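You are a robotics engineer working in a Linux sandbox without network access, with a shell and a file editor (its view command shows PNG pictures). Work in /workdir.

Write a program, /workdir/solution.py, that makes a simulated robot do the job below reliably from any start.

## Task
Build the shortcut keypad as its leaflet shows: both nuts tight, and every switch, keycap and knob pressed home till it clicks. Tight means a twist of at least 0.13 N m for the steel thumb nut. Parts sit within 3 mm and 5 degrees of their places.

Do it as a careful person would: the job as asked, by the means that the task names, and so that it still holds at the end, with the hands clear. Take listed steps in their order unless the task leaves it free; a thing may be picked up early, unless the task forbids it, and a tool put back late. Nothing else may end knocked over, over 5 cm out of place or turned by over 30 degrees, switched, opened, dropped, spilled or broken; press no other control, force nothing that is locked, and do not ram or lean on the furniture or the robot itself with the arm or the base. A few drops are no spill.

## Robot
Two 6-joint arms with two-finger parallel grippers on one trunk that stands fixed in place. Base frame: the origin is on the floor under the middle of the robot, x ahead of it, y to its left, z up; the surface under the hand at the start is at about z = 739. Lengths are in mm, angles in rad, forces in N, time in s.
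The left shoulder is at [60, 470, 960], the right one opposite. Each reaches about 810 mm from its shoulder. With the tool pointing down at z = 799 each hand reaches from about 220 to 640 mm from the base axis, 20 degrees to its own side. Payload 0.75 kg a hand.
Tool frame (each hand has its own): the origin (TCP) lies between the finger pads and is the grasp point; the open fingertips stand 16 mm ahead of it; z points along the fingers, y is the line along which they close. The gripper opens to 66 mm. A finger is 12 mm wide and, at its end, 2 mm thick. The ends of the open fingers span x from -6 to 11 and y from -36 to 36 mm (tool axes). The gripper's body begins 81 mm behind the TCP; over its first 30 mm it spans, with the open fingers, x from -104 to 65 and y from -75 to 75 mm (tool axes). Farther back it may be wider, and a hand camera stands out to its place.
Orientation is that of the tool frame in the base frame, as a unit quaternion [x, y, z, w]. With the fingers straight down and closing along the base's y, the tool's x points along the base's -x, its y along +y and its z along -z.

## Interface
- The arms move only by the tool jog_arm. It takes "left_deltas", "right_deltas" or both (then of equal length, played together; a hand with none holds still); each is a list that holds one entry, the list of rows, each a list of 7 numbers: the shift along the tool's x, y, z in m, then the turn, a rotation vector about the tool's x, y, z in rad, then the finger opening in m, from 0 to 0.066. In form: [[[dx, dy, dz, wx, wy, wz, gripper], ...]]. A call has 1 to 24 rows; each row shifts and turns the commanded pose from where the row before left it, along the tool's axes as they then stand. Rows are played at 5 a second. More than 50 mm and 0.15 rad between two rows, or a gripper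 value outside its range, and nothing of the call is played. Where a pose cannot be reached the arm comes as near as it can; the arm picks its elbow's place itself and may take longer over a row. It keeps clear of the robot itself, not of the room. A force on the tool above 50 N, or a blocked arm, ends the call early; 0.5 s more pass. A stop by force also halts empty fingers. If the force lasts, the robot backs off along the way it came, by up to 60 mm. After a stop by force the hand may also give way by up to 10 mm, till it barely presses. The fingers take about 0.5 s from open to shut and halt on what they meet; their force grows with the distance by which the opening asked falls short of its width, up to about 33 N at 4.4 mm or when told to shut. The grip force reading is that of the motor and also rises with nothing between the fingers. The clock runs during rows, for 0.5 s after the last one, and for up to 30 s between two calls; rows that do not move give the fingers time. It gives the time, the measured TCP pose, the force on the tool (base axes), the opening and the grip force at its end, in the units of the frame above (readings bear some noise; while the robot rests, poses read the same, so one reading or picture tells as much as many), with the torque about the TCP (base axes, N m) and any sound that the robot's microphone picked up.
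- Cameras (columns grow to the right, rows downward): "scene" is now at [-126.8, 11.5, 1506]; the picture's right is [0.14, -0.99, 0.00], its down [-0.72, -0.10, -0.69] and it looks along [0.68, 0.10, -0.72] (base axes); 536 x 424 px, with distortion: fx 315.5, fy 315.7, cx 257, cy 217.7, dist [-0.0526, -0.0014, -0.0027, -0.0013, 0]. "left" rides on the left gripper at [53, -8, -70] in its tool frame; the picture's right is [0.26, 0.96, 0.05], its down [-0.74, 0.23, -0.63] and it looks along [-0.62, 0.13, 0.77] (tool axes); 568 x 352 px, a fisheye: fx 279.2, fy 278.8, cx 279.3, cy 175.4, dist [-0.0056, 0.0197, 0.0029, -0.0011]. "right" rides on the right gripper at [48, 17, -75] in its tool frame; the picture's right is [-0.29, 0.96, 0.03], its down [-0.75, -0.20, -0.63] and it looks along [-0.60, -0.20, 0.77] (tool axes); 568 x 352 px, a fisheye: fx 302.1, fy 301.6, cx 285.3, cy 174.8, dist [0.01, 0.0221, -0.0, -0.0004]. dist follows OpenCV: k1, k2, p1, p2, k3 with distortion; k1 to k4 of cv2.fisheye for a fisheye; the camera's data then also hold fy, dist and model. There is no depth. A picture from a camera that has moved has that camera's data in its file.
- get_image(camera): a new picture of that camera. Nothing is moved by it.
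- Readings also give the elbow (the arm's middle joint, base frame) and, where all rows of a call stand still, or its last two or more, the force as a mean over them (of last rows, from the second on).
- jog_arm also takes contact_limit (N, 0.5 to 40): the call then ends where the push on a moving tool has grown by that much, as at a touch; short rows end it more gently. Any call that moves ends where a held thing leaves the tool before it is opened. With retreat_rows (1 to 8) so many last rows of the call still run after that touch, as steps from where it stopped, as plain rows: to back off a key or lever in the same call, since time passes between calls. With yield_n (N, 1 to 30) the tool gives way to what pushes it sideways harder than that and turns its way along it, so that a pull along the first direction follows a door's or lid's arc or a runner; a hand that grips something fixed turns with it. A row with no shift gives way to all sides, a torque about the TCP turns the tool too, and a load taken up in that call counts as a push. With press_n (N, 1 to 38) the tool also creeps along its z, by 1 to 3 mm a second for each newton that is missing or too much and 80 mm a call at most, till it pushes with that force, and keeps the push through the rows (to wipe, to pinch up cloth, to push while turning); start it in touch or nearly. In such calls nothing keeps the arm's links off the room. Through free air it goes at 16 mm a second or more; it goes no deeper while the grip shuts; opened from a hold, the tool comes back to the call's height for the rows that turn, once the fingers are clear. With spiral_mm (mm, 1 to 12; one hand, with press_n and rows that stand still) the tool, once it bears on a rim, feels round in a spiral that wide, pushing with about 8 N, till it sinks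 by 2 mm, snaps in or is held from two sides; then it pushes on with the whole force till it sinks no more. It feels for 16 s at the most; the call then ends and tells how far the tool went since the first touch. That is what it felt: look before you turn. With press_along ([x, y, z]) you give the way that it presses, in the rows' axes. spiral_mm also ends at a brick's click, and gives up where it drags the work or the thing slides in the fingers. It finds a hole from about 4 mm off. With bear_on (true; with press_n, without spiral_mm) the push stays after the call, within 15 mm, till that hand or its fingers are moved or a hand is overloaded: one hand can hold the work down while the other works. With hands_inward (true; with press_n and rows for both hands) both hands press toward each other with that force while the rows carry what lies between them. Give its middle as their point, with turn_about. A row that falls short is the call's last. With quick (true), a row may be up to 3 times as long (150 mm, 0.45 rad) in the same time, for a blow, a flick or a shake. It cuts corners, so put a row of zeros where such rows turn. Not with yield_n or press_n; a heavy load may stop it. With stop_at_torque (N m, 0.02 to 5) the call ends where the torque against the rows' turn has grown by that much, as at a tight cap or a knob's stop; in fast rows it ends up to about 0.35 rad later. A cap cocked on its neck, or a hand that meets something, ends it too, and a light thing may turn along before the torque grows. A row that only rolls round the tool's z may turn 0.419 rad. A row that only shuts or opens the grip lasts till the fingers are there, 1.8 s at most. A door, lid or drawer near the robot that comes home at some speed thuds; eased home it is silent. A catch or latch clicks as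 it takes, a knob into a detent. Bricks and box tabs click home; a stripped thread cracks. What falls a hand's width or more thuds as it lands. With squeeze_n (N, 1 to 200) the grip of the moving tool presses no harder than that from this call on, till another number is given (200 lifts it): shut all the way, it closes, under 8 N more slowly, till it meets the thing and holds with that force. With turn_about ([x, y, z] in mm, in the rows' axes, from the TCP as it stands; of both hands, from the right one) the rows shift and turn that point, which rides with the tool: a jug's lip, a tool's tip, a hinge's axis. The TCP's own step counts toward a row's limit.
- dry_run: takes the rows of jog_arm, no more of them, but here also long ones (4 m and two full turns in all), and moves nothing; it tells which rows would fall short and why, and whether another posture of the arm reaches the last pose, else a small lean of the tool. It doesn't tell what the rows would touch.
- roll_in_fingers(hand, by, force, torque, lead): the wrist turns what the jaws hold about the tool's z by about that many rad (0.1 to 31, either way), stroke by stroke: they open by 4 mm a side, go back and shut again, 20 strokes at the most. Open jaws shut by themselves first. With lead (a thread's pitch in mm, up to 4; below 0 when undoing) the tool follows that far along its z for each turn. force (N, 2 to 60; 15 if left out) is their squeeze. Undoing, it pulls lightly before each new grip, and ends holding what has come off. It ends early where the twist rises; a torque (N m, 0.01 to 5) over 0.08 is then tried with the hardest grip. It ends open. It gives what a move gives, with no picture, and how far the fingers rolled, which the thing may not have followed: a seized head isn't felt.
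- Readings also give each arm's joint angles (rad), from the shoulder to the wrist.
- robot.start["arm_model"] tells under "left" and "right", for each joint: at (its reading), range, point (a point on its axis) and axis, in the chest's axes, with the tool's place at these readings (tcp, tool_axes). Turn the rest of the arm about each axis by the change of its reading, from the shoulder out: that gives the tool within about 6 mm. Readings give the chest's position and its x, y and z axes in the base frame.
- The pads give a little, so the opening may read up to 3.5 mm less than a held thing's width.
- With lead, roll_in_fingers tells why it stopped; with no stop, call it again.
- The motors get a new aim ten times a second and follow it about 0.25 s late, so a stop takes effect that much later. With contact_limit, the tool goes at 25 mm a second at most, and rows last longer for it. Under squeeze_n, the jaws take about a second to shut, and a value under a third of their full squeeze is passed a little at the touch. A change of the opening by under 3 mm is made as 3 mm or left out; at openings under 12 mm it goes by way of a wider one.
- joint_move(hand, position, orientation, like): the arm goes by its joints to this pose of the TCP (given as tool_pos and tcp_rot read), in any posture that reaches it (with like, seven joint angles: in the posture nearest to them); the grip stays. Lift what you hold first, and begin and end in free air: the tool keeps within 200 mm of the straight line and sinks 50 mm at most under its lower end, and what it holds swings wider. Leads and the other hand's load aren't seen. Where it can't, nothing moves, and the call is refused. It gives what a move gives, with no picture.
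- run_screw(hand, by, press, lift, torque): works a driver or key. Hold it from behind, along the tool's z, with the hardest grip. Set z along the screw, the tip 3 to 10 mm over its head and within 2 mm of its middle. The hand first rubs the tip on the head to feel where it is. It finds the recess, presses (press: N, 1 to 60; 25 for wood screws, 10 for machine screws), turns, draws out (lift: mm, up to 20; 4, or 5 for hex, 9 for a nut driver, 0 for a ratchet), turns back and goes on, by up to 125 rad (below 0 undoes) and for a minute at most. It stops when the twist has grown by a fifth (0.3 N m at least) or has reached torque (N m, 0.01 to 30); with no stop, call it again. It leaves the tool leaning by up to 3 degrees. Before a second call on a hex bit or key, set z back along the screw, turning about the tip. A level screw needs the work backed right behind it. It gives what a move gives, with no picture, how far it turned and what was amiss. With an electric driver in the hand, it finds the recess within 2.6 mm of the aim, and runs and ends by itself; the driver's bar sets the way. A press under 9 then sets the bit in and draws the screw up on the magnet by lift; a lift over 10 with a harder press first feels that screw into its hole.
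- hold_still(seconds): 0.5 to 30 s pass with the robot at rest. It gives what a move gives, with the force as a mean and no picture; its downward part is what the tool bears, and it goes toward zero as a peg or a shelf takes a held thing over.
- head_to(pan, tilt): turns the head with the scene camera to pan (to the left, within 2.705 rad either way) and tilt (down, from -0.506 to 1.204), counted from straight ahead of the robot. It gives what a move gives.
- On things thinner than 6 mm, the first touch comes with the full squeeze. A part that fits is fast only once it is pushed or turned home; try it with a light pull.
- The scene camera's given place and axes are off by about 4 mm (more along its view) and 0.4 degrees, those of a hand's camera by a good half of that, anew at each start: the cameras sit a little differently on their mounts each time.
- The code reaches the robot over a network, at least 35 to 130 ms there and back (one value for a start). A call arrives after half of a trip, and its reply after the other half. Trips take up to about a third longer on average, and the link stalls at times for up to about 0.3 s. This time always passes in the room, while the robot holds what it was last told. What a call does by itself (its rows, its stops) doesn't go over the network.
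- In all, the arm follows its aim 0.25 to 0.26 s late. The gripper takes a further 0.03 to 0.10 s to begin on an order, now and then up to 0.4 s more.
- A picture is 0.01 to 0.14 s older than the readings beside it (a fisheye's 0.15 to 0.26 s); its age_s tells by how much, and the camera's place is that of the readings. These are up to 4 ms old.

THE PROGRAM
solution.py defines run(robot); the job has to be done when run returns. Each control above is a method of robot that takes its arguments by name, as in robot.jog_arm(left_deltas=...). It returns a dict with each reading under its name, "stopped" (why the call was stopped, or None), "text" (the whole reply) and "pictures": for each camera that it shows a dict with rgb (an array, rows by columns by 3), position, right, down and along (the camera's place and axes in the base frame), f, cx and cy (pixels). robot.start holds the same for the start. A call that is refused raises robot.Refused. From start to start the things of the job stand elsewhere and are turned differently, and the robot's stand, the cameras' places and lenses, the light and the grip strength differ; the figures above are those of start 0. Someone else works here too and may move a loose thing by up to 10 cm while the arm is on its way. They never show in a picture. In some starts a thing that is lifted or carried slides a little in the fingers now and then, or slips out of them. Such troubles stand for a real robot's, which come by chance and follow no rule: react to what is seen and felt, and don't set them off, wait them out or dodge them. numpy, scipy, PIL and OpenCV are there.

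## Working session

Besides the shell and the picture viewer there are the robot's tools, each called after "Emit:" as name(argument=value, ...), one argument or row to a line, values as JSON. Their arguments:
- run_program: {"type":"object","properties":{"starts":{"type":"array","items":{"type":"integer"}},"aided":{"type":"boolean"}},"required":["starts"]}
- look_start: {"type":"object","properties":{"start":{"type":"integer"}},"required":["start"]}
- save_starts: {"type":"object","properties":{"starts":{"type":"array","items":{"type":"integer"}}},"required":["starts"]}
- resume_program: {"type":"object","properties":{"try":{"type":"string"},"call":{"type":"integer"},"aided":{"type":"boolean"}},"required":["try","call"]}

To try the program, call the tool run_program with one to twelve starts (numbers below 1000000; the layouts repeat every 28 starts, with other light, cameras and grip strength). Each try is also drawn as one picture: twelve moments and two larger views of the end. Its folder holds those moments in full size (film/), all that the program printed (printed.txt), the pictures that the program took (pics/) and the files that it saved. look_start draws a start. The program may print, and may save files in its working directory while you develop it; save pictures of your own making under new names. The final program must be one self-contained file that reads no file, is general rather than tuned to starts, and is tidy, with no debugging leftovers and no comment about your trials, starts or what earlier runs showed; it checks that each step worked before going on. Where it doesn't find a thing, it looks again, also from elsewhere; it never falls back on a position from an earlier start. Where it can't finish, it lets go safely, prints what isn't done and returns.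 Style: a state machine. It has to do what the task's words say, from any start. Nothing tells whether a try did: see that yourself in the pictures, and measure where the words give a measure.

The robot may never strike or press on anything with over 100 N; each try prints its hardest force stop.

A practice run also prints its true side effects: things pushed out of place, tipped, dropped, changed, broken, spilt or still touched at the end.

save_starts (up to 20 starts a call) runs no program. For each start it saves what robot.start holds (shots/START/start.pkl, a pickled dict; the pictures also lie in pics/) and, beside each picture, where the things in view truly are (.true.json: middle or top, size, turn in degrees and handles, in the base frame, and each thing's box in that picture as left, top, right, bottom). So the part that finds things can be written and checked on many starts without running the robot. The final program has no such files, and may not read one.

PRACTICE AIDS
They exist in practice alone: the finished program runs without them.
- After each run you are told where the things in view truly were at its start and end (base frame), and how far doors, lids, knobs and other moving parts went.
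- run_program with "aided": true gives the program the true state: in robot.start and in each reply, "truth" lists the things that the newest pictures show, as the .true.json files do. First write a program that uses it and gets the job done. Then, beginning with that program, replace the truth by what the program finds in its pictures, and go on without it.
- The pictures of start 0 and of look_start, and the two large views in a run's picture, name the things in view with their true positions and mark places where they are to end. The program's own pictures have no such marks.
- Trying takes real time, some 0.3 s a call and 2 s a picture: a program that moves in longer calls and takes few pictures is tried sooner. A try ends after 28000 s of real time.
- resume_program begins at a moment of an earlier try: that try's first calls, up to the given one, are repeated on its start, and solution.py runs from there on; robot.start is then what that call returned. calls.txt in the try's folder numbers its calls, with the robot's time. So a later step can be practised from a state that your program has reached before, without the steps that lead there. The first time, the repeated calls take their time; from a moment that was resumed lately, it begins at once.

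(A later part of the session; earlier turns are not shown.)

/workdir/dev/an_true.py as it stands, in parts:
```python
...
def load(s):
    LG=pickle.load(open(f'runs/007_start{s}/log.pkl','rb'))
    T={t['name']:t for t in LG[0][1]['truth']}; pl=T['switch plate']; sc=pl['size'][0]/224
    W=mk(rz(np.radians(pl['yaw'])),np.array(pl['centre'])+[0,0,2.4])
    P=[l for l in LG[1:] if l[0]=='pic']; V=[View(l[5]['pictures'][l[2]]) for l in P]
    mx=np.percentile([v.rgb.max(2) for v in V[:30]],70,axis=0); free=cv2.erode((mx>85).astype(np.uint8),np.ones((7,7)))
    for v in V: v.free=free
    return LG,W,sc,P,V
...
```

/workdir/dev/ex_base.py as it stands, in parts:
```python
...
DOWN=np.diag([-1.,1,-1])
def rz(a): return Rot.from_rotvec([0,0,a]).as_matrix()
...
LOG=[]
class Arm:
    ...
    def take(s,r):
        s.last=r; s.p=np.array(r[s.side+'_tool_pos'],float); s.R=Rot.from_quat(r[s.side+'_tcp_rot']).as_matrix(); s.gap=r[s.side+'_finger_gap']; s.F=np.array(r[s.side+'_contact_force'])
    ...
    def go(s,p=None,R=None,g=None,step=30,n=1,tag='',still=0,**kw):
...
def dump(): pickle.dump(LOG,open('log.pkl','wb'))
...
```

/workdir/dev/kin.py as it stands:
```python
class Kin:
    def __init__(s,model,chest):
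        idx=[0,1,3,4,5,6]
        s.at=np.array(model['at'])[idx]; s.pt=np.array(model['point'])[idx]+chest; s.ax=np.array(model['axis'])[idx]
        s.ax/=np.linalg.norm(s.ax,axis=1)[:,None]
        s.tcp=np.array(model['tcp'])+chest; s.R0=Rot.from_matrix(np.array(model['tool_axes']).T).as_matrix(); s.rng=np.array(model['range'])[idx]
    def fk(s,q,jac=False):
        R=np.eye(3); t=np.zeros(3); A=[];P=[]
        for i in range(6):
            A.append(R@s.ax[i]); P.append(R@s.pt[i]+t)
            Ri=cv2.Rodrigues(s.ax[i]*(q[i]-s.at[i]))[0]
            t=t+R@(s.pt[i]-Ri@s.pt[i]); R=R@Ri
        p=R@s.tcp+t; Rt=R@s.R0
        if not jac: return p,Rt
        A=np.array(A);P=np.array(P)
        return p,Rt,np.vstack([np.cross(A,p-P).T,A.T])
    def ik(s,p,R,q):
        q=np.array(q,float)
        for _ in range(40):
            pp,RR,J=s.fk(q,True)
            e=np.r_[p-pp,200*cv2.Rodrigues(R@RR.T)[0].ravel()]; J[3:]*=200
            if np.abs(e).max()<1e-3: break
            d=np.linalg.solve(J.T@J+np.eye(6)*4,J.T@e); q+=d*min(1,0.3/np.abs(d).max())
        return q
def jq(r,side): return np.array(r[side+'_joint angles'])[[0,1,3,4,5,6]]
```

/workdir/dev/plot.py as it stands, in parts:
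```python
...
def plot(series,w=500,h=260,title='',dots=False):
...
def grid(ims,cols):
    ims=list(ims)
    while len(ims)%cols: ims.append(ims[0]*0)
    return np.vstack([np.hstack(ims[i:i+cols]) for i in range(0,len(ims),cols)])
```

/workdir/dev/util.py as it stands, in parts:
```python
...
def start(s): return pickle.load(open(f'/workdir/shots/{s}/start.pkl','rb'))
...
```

View /workdir/tmp/a.png

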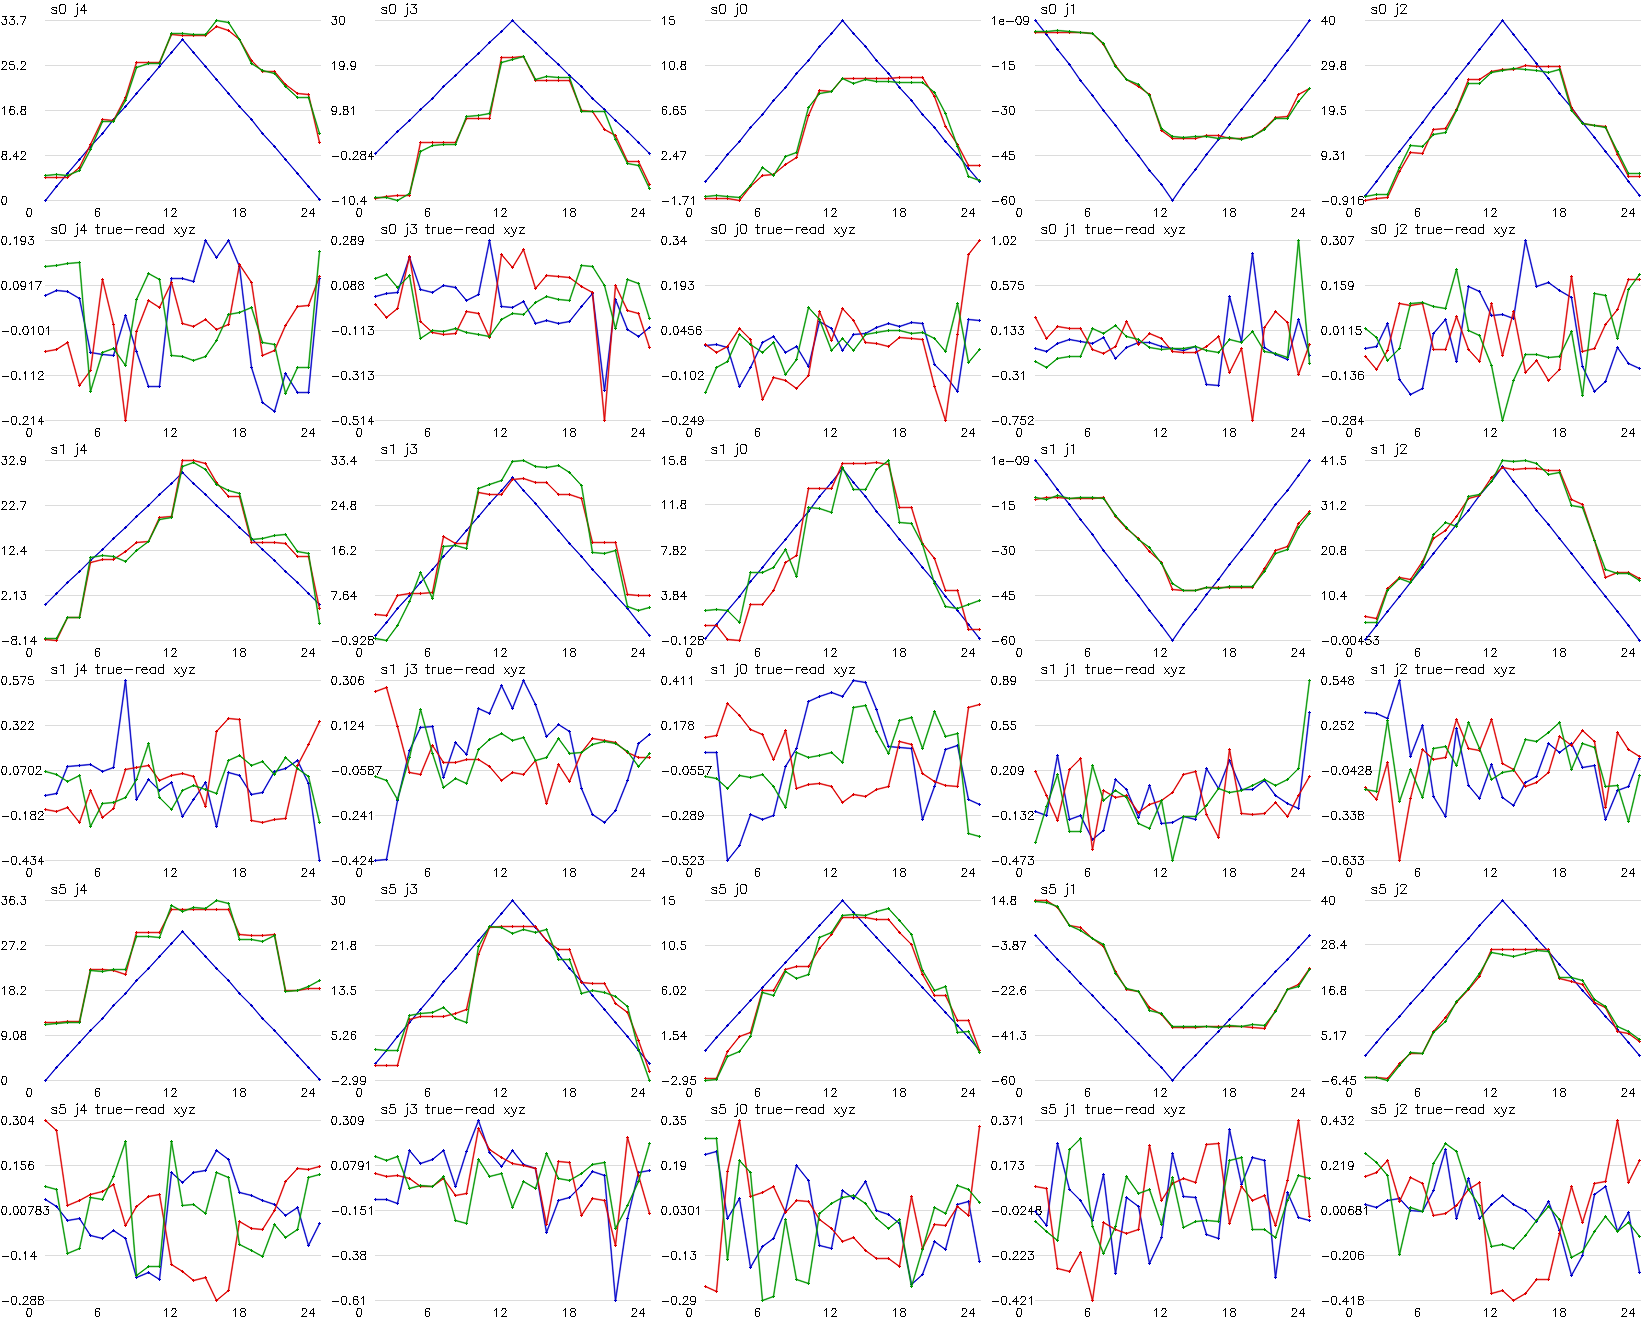

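```bash
cd /workdir; cat >> dev/ex_base.py <<'E'
def path(A,poses,g=None,tag='',**kw):
    g=A.g if g is None else g
    rows=[]
    for p,R in poses:
        rows.append([*map(float,A.cR.T@(p-A.cp)/1000),*map(float,Rot.from_matrix(A.cR.T@R).as_rotvec()),g/1000]); A.cp=np.array(p,float);A.cR=R
    r=A.r.jog_arm(**{A.side+'_deltas':[rows]},**kw); A.take(r); A.g=g
    LOG.append(('go',tag,A.side,A.cp,A.cR,r)); return r
E
cat > dev/ex5.py <<'E'
def run(robot):
    L=Arm(robot,'left'); R=Arm(robot,'right')
    K=Kin(robot.start['arm_model']['left'],np.array([0,0,960.]))
    LOG.append(('start',robot.start))
    R.go([300,-400,1000])
    P0=np.array([420,80,830.])
    L.go(P0,DOWN)
    q0=K.ik(L.cp,L.cR,jq(L.last,'left'))
    for mode in (0,1):
      for j,amp in ((4,0.024),(3,0.024),(0,0.012),(2,0.03)):
        e=np.eye(6)[j]
        for a in list(np.linspace(0,1,17))+list(np.linspace(1,0,17))[1:]:
            q=q0+e*a*amp
            if mode==0: path(L,[K.fk(q)],tag=f'm0j{j}')
            else: path(L,[K.fk(q+[0,0,0,0,0,0.08]),K.fk(q)],tag=f'm1j{j}')
    for mode,(n,dz) in enumerate(((1,20),(4,5),(10,2))):
        off=np.zeros(3)
        for i in range(8):
            path(L,[(P0+off+[0,0,20],DOWN)]*3+[(P0+off+[0,0,20-dz*(k+1)],DOWN) for k in range(n)]+[(P0+off,DOWN)],tag='ilc')
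            print(mode,i,L.p-P0)
            if i>=2: off-=L.p-P0
    dump()
E
cat dev/ex_base.py dev/kin.py dev/ex5.py > solution.py
```

```text
(no output)
```

Emit:
run_program(
  starts=[0],
  aided=true,
)

```text
start 0: the program ran to its end; ended at 291 s after 290 calls; force stops 0; side effects: none; picture: runs/008_start0/film.png
truly, at the start (base frame, mm): keypad base middle [575.0, 106.0, 753.0], turned -76.0 degrees; keypad circuit board middle [401.0, -58.0, 749.0], turned -91.0 degrees; switch plate middle [367.0, 244.0, 762.0], turned -75.0 degrees; steel thumb nut middle [446.0, 207.0, 744.0], turned 48.0 degrees; steel thumb nut middle [393.0, 99.0, 744.0], turned -71.0 degrees; pink key switch middle [510.0, 263.0, 748.0], turned -145.0 degrees; orange key switch middle [465.0, 1.0, 748.0], turned -21.0 degrees; yellow key switch middle [437.0, 255.0, 748.0], turned 15.0 degrees; red key switch middle [591.0, 410.0, 748.0], turned 41.0 degrees; green key switch middle [428.0, 313.0, 748.0], turned -95.0 degrees; blue key switch middle [308.0, 205.0, 748.0], turned -52.0 degrees; white key switch middle [424.0, 392.0, 748.0], turned 22.0 degrees; pink keycap middle [600.0, 325.0, 744.0], turned 82.0 degrees; orange keycap middle [612.0, -80.0, 744.0], turned 96.0 degrees; yellow keycap middle [476.0, -33.0, 744.0], turned 4.0 degrees; red keycap middle [565.0, -49.0, 744.0], turned -130.0 degrees
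truly, at the end (base frame, mm): keypad base middle [575.0, 106.0, 753.0], turned -76.0 degrees; keypad circuit board middle [401.0, -58.0, 749.0], turned -91.0 degrees; switch plate middle [367.0, 244.0, 762.0], turned -75.0 degrees; steel thumb nut middle [446.0, 207.0, 744.0], turned 48.0 degrees; steel thumb nut middle [393.0, 99.0, 744.0], turned -71.0 degrees; pink key switch middle [510.0, 263.0, 748.0], turned -145.0 degrees; orange key switch middle [465.0, 1.0, 748.0], turned -21.0 degrees; yellow key switch middle [437.0, 255.0, 748.0], turned 15.0 degrees; red key switch middle [591.0, 410.0, 748.0], turned 41.0 degrees; green key switch middle [428.0, 313.0, 748.0], turned -95.0 degrees; blue key switch middle [308.0, 205.0, 748.0], turned -52.0 degrees; white key switch middle [424.0, 392.0, 748.0], turned 22.0 degrees; pink keycap middle [600.0, 325.0, 744.0], turned 82.0 degrees; orange keycap middle [612.0, -80.0, 744.0], turned 96.0 degrees; yellow keycap middle [476.0, -33.0, 744.0], turned 4.0 degrees; red keycap middle [565.0, -49.0, 744.0], turned -130.0 degrees
0 0 [2.7 1.  1.5]
0 1 [2.4 1.5 0.7]
0 2 [2.4 1.5 1.1]
0 3 [ 0.9  1.5 -1. ]
0 4 [-1.1 -1.   0.7]
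0 5 [ 1.  -2.4  2.7]
0 6 [-0.7 -0.6 -1.4]
0 7 [-0.5  1.2 -2.2]
1 0 [1.6 0.1 1.1]
1 1 [ 2.2 -0.4  2.5]
1 2 [ 2.2 -0.4  2. ]
1 3 [ 1.2  0.9 -0.7]
1 4 [-0.8  1.5 -2.5]
1 5 [0.4 0.  1.3]
1 6 [ 0.7 -0.7  1.1]
1 7 [ 0.3 -0.1 -0.5]
2 0 [ 2.9 -0.3  2.8]
2 1 [2.6 0.  2.6]
2 2 [1.8 1.1 0.4]
2 3 [ 2.9 -0.2  2.4]
2 4 [-1.2  1.5 -3.6]
2 5 [-0.7 -1.3  1.2]
2 6 [-0.3 -1.3 -0.4]
2 7 [-0.7  0.5 -0.8]
```

```bash
cd /workdir; cat > tmp/an.py <<'E'
exec(open('dev/ex_base.py').read()); exec(open('dev/kin.py').read()); exec(open('dev/plot.py').read())
import glob
ims=[]
LG=pickle.load(open(sorted(glob.glob('runs/*/log.pkl'))[-1],'rb'))
K=Kin(LG[0][1]['arm_model']['left'],np.array([0,0,960.]))
for m in (0,1):
  for j in (4,3,0,2):
    G=[l for l in LG[1:] if l[1]==f'm{m}j{j}']
    c=np.array([l[3] for l in G]); p=np.array([l[5]['left_tool_pos'] for l in G]); u=c[16]-c[0]; u/=np.linalg.norm(u)
    o=(p-p[0])-np.outer((p-p[0])@u,u)
    ims.append(plot([(c-c[0])@u,(p-c[0])@u,np.linalg.norm(o,axis=1)],w=400,h=260,title=f'm{m} j{j}'))
cv2.imwrite('tmp/a.png',grid(ims,4))
E
python3 tmp/an.py
```

```text
(no output)
```

View /workdir/tmp/a.png

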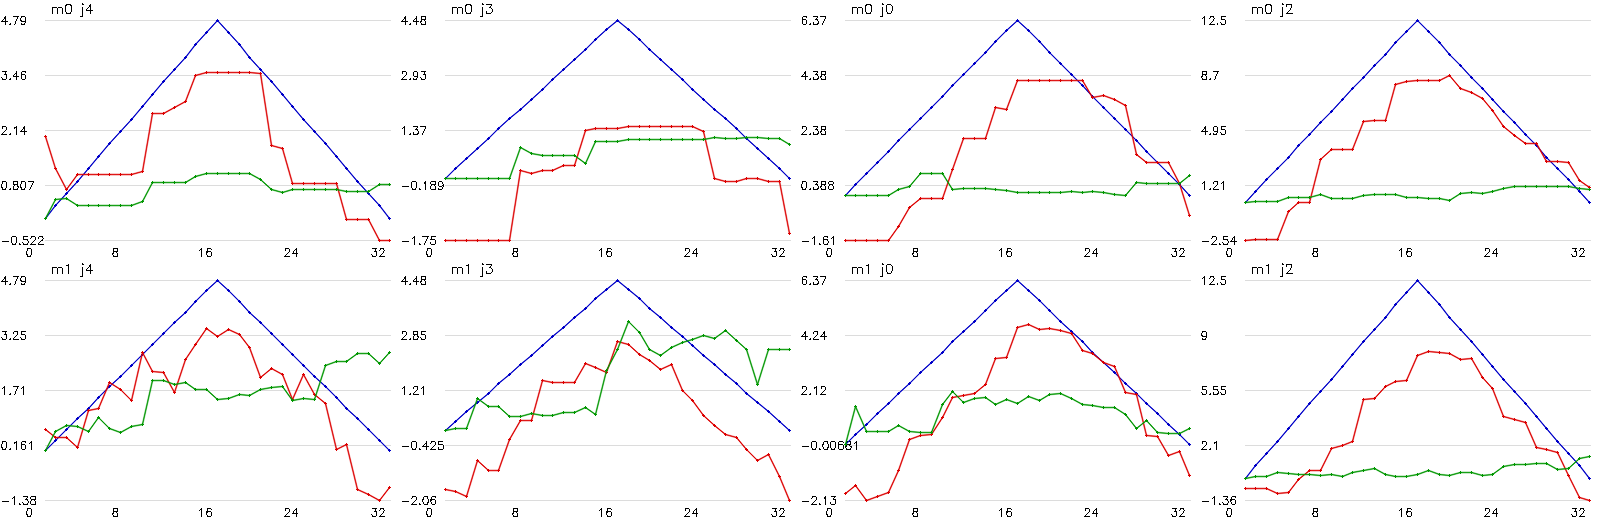

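```bash
cd /workdir; cat > tmp/an.py <<'E'
exec(open('dev/ex_base.py').read()); exec(open('dev/kin.py').read()); exec(open('dev/plot.py').read())
import glob
ims=[]
LG=pickle.load(open(sorted(glob.glob('runs/*/log.pkl'))[-1],'rb'))
K=Kin(LG[0][1]['arm_model']['left'],np.array([0,0,960.]))
for m in (0,1):
  for j in (4,3,0,2):
    G=[l for l in LG[1:] if l[1]==f'm{m}j{j}']
    c=np.array([l[3] for l in G]); p=np.array([l[5]['left_tool_pos'] for l in G]); u=c[16]-c[0]; u/=np.linalg.norm(u)
    F=np.array([l[5]['left_contact_force'] for l in G]); M=np.array([l[5]['left_torque'] for l in G])
    ims.append(plot([(c-p)@u,-F@u/3,*(M*5).T],w=400,h=260,title=f'm{m} j{j} lag, force/3, torque*5'))
  for j in (4,3,0,2):
    G=[l for l in LG[1:] if l[1]==f'm{m}j{j}']
    q=np.array([jq(l[5],'left') for l in G])
    ims.append(plot(list((q-q[0]).T*1000),w=400,h=260,title=f'm{m} j{j} joints'))
cv2.imwrite('tmp/a.png',grid(ims,4))
E
python3 tmp/an.py
```

```text
(no output)
```

View /workdir/tmp/a.png

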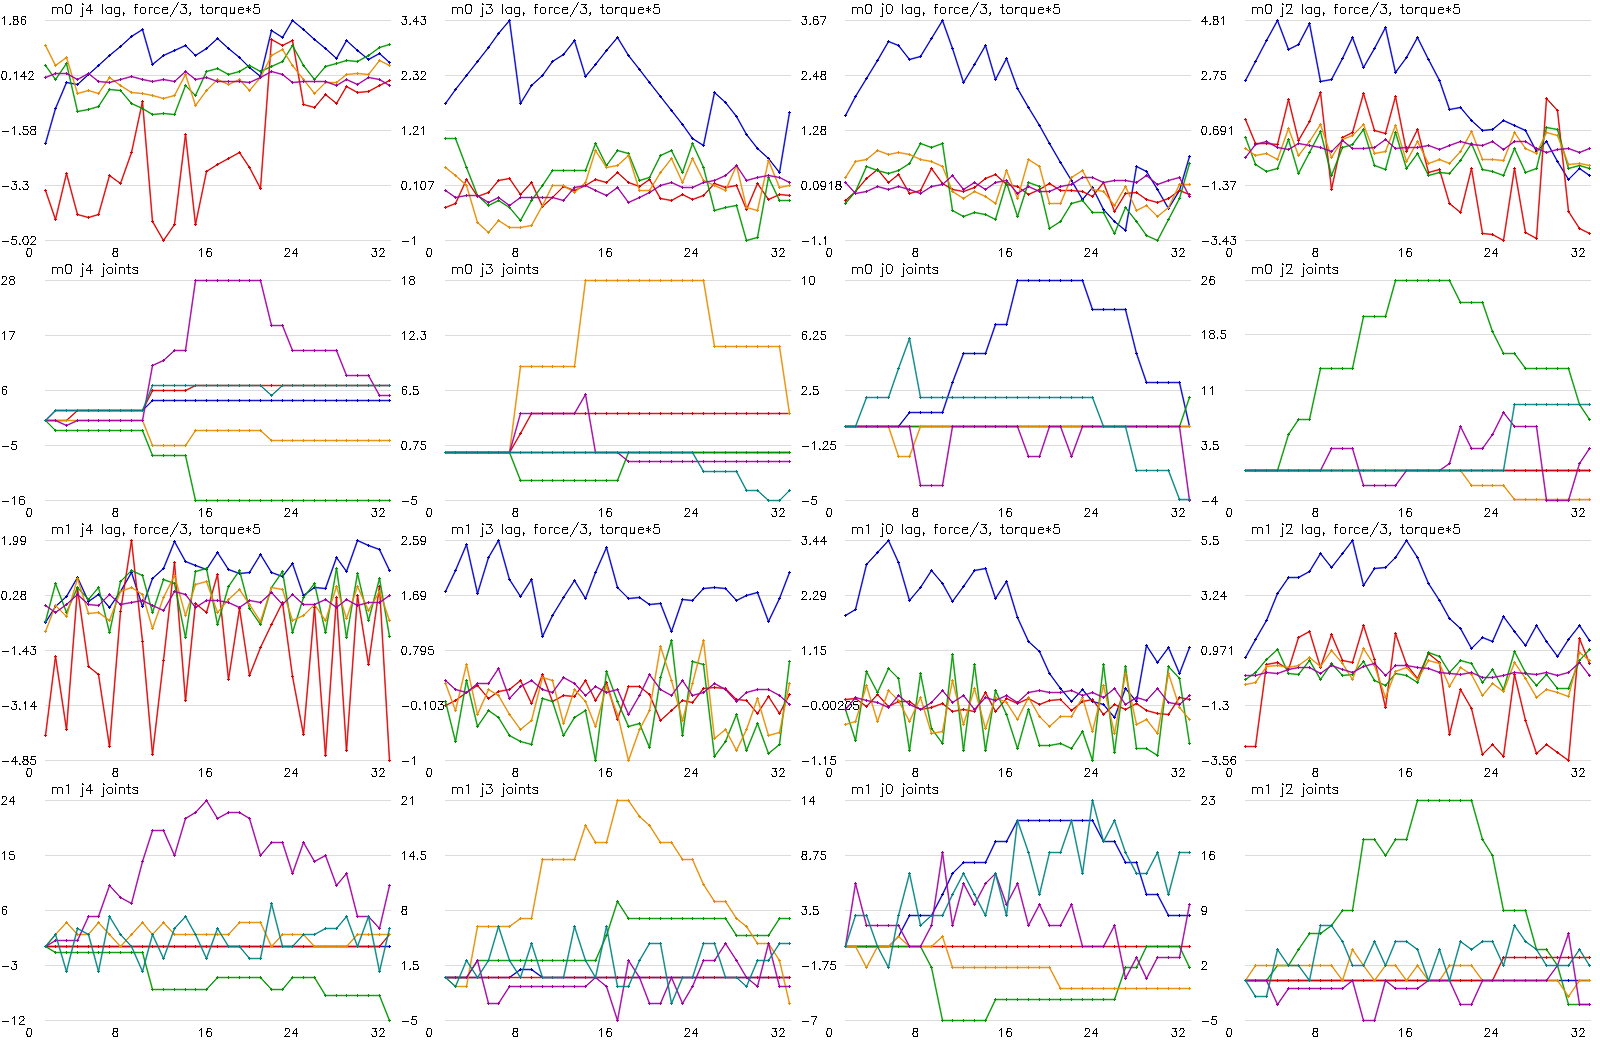

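```bash
cd /workdir; cat > dev/ex5.py <<'E'
def run(robot):
    L=Arm(robot,'left'); R=Arm(robot,'right')
    K=Kin(robot.start['arm_model']['left'],np.array([0,0,960.]))
    LOG.append(('start',robot.start))
    R.go([300,-400,1000])
    P0=np.array([420,80,830.])
    L.go(P0,DOWN)
    q0=K.ik(L.cp,L.cR,jq(L.last,'left'))
    for i in range(10): path(L,[(P0,DOWN)]*3,tag='zero')
    for i in range(20): path(L,[(P0+[0.01*(i%2),0,0],DOWN)]*3,tag='tiny')
    for i in range(20): path(L,[(P0+[0.3*(i%2),0,0],DOWN)]*3,tag='small')
    for i in range(20): path(L,[(P0,DOWN@rz(0.08))]+[(P0,DOWN)]*3,tag='wiggle')
    for i in range(20): path(L,[(P0,DOWN@rz(0.02))]+[(P0,DOWN)]*3,tag='wiggle2')
    e=np.eye(6)[4]
    for a in list(np.linspace(0,1,13))+list(np.linspace(1,0,13))[1:]:
        path(L,[K.fk(q0+e*a*0.024)],tag='climit',contact_limit=30)
    for j,amp in ((4,0.024),(3,0.024)):
        e=np.eye(6)[j]
        for a in list(np.linspace(0,1,17))+list(np.linspace(1,0,17))[1:]:
            q=q0+e*a*amp; p,Rr=K.fk(q)
            r=robot.joint_move(hand='left',position=p.tolist(),orientation=Rot.from_matrix(Rr).as_quat().tolist(),like=np.insert(q,2,0).tolist()); LOG.append(('go','jm%d'%j,'left',p,Rr,r))
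    print(r['text'][:50],r['text'][-300:])
    print(robot.dry_run(left_deltas=[[[0.001,0,0,0,0,0,0.066],[-0.3,0,0,0,0,0,0.066]]])['text'])
    dump()
E
cat dev/ex_base.py dev/kin.py dev/ex5.py > solution.py
```

```text
(no output)
```

Emit:
run_program(
  starts=[0],
  aided=true,
)

```text
start 0: the program ran to its end; ended at 187 s after 184 calls; force stops 0; side effects: none; picture: runs/009_start0/film.png
truly, at the start (base frame, mm): keypad base middle [575.0, 106.0, 753.0], turned -76.0 degrees; keypad circuit board middle [401.0, -58.0, 749.0], turned -91.0 degrees; switch plate middle [367.0, 244.0, 762.0], turned -75.0 degrees; steel thumb nut middle [446.0, 207.0, 744.0], turned 48.0 degrees; steel thumb nut middle [393.0, 99.0, 744.0], turned -71.0 degrees; pink key switch middle [510.0, 263.0, 748.0], turned -145.0 degrees; orange key switch middle [465.0, 1.0, 748.0], turned -21.0 degrees; yellow key switch middle [437.0, 255.0, 748.0], turned 15.0 degrees; red key switch middle [591.0, 410.0, 748.0], turned 41.0 degrees; green key switch middle [428.0, 313.0, 748.0], turned -95.0 degrees; blue key switch middle [308.0, 205.0, 748.0], turned -52.0 degrees; white key switch middle [424.0, 392.0, 748.0], turned 22.0 degrees; pink keycap middle [600.0, 325.0, 744.0], turned 82.0 degrees; orange keycap middle [612.0, -80.0, 744.0], turned 96.0 degrees; yellow keycap middle [476.0, -33.0, 744.0], turned 4.0 degrees; red keycap middle [565.0, -49.0, 744.0], turned -130.0 degrees
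truly, at the end (base frame, mm): keypad base middle [575.0, 106.0, 753.0], turned -76.0 degrees; keypad circuit board middle [401.0, -58.0, 749.0], turned -91.0 degrees; switch plate middle [367.0, 244.0, 762.0], turned -75.0 degrees; steel thumb nut middle [446.0, 207.0, 744.0], turned 48.0 degrees; steel thumb nut middle [393.0, 99.0, 744.0], turned -71.0 degrees; pink key switch middle [510.0, 263.0, 748.0], turned -145.0 degrees; orange key switch middle [465.0, 1.0, 748.0], turned -21.0 degrees; yellow key switch middle [437.0, 255.0, 748.0], turned 15.0 degrees; red key switch middle [591.0, 410.0, 748.0], turned 41.0 degrees; green key switch middle [428.0, 313.0, 748.0], turned -95.0 degrees; blue key switch middle [308.0, 205.0, 748.0], turned -52.0 degrees; white key switch middle [424.0, 392.0, 748.0], turned 22.0 degrees; pink keycap middle [600.0, 325.0, 744.0], turned 82.0 degrees; orange keycap middle [612.0, -80.0, 744.0], turned 96.0 degrees; yellow keycap middle [476.0, -33.0, 744.0], turned 4.0 degrees; red keycap middle [565.0, -49.0, 744.0], turned -130.0 degrees
t: 187.1
left_tool_pos: [417.6, 82.0, 822.4]
left_ 5, -0.21, -0.02]
right_finger_gap: 66.0
right_gripper_force: 0.1
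right_joint angles: [0.278, -0.328, 0.0, 2.114, 0.003, 1.368, 0.276]
right_elbow: [20.9, -481.0, 1263.1]
chest position: [-0.1, -0.2, 959.8]
chest axes: [[1.0, 0.0, 0.0], [0.0, 1.0, 0.0], [0.0, 0.0, 1.0]]
head pan, tilt: [0.141, 0.812]
left hand would fall short: row 2 (row 2: joint 2 at its end (1 is at the shoulder); short by 199.0 mm and 0.0 rad; no clear posture reaches the last pose from here)
```

```bash
cd /workdir; cat > tmp/an.py <<'E'
exec(open('dev/ex_base.py').read()); exec(open('dev/kin.py').read()); exec(open('dev/plot.py').read())
import glob
ims=[]
LG=pickle.load(open(sorted(glob.glob('runs/*/log.pkl'))[-1],'rb'))
for tag in ('zero','tiny','small','wiggle','wiggle2','climit','jm4','jm3'):
    G=[l for l in LG[1:] if l[1]==tag]
    c=np.array([l[3] for l in G]); p=np.array([l[5]['left_tool_pos'] for l in G])
    F=np.array([l[5]['left_contact_force'] for l in G]); M=np.array([l[5]['left_torque'] for l in G])
    q=np.array([jq(l[5],'left') for l in G])
    ims.append(plot([*(p-p[0]).T,*(c-c[0]).T[:2]],w=400,h=170,title=f'{tag} pos dt=%.2f'%((G[-1][5]['t']-G[0][5]['t'])/len(G))))
    ims.append(plot(list((q-q[0]).T*1000),w=400,h=170,title=f'joints'))
    ims.append(plot([*F.T,*(M*30).T],w=400,h=170,title=f'force'))
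cv2.imwrite('tmp/a.png',grid(ims,3))
E
python3 tmp/an.py
```

```text
(no output)
```

View /workdir/tmp/a.png

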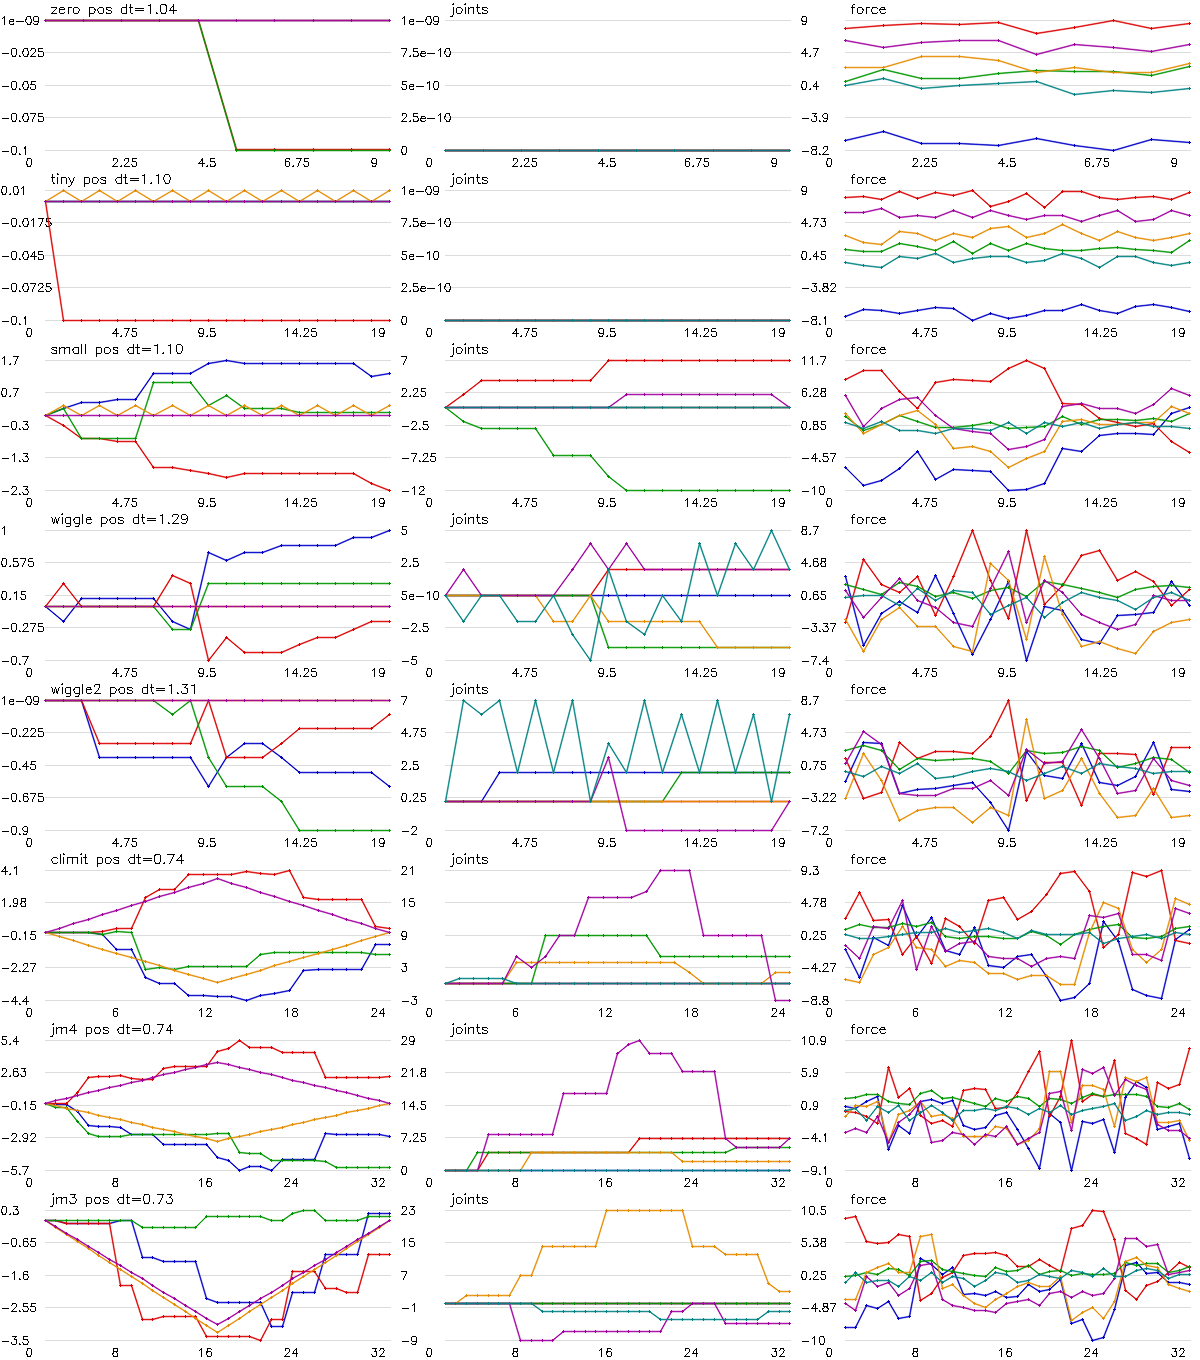

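```bash
cd /workdir; cat > dev/ex5.py <<'E'
def run(robot):
    L=Arm(robot,'left'); R=Arm(robot,'right')
    K=Kin(robot.start['arm_model']['left'],np.array([0,0,960.]))
    LOG.append(('start',robot.start))
    R.go([300,-400,1000])
    P0=np.array([420,80,830.])
    L.go(P0,DOWN)
    q=K.ik(L.cp,L.cR,jq(L.last,'left'))
    e=np.eye(6)[4]
    for v,n in ((0.02,15),(0.04,8),(0.075,4),(0.15,2)):
        for sg in [1]*14+[-1]*14:
            ps=[]
            for k in range(n):
                q=q+e*sg*v/200; ps.append(K.fk(q))
            path(L,ps,tag='v%g'%v)
    dump()
E
cat dev/ex_base.py dev/kin.py dev/ex5.py > solution.py; sed -i "s/^for tag in .*/for tag in dict.fromkeys(l[1] for l in LG[1:] if l[1]):/" tmp/an.py
```

```text
(no output)
```

Emit:
run_program(
  starts=[0],
  aided=true,
)

```text
start 0: the program ran to its end; ended at 231 s after 114 calls; force stops 0; side effects: none; picture: runs/010_start0/film.png
truly, at the start (base frame, mm): keypad base middle [575.0, 106.0, 753.0], turned -76.0 degrees; keypad circuit board middle [401.0, -58.0, 749.0], turned -91.0 degrees; switch plate middle [367.0, 244.0, 762.0], turned -75.0 degrees; steel thumb nut middle [446.0, 207.0, 744.0], turned 48.0 degrees; steel thumb nut middle [393.0, 99.0, 744.0], turned -71.0 degrees; pink key switch middle [510.0, 263.0, 748.0], turned -145.0 degrees; orange key switch middle [465.0, 1.0, 748.0], turned -21.0 degrees; yellow key switch middle [437.0, 255.0, 748.0], turned 15.0 degrees; red key switch middle [591.0, 410.0, 748.0], turned 41.0 degrees; green key switch middle [428.0, 313.0, 748.0], turned -95.0 degrees; blue key switch middle [308.0, 205.0, 748.0], turned -52.0 degrees; white key switch middle [424.0, 392.0, 748.0], turned 22.0 degrees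; pink keycap middle [600.0, 325.0, 744.0], turned 82.0 degrees; orange keycap middle [612.0, -80.0, 744.0], turned 96.0 degrees; yellow keycap middle [476.0, -33.0, 744.0], turned 4.0 degrees; red keycap middle [565.0, -49.0, 744.0], turned -130.0 degrees
truly, at the end (base frame, mm): keypad base middle [575.0, 106.0, 753.0], turned -76.0 degrees; keypad circuit board middle [401.0, -58.0, 749.0], turned -91.0 degrees; switch plate middle [367.0, 244.0, 762.0], turned -75.0 degrees; steel thumb nut middle [446.0, 207.0, 744.0], turned 48.0 degrees; steel thumb nut middle [393.0, 99.0, 744.0], turned -71.0 degrees; pink key switch middle [510.0, 263.0, 748.0], turned -145.0 degrees; orange key switch middle [465.0, 1.0, 748.0], turned -21.0 degrees; yellow key switch middle [437.0, 255.0, 748.0], turned 15.0 degrees; red key switch middle [591.0, 410.0, 748.0], turned 41.0 degrees; green key switch middle [428.0, 313.0, 748.0], turned -95.0 degrees; blue key switch middle [308.0, 205.0, 748.0], turned -52.0 degrees; white key switch middle [424.0, 392.0, 748.0], turned 22.0 degrees; pink keycap middle [600.0, 325.0, 744.0], turned 82.0 degrees; orange keycap middle [612.0, -80.0, 744.0], turned 96.0 degrees; yellow keycap middle [476.0, -33.0, 744.0], turned 4.0 degrees; red keycap middle [565.0, -49.0, 744.0], turned -130.0 degrees
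```

```bash
cd /workdir; python3 tmp/an.py
```

```text
(no output)
```

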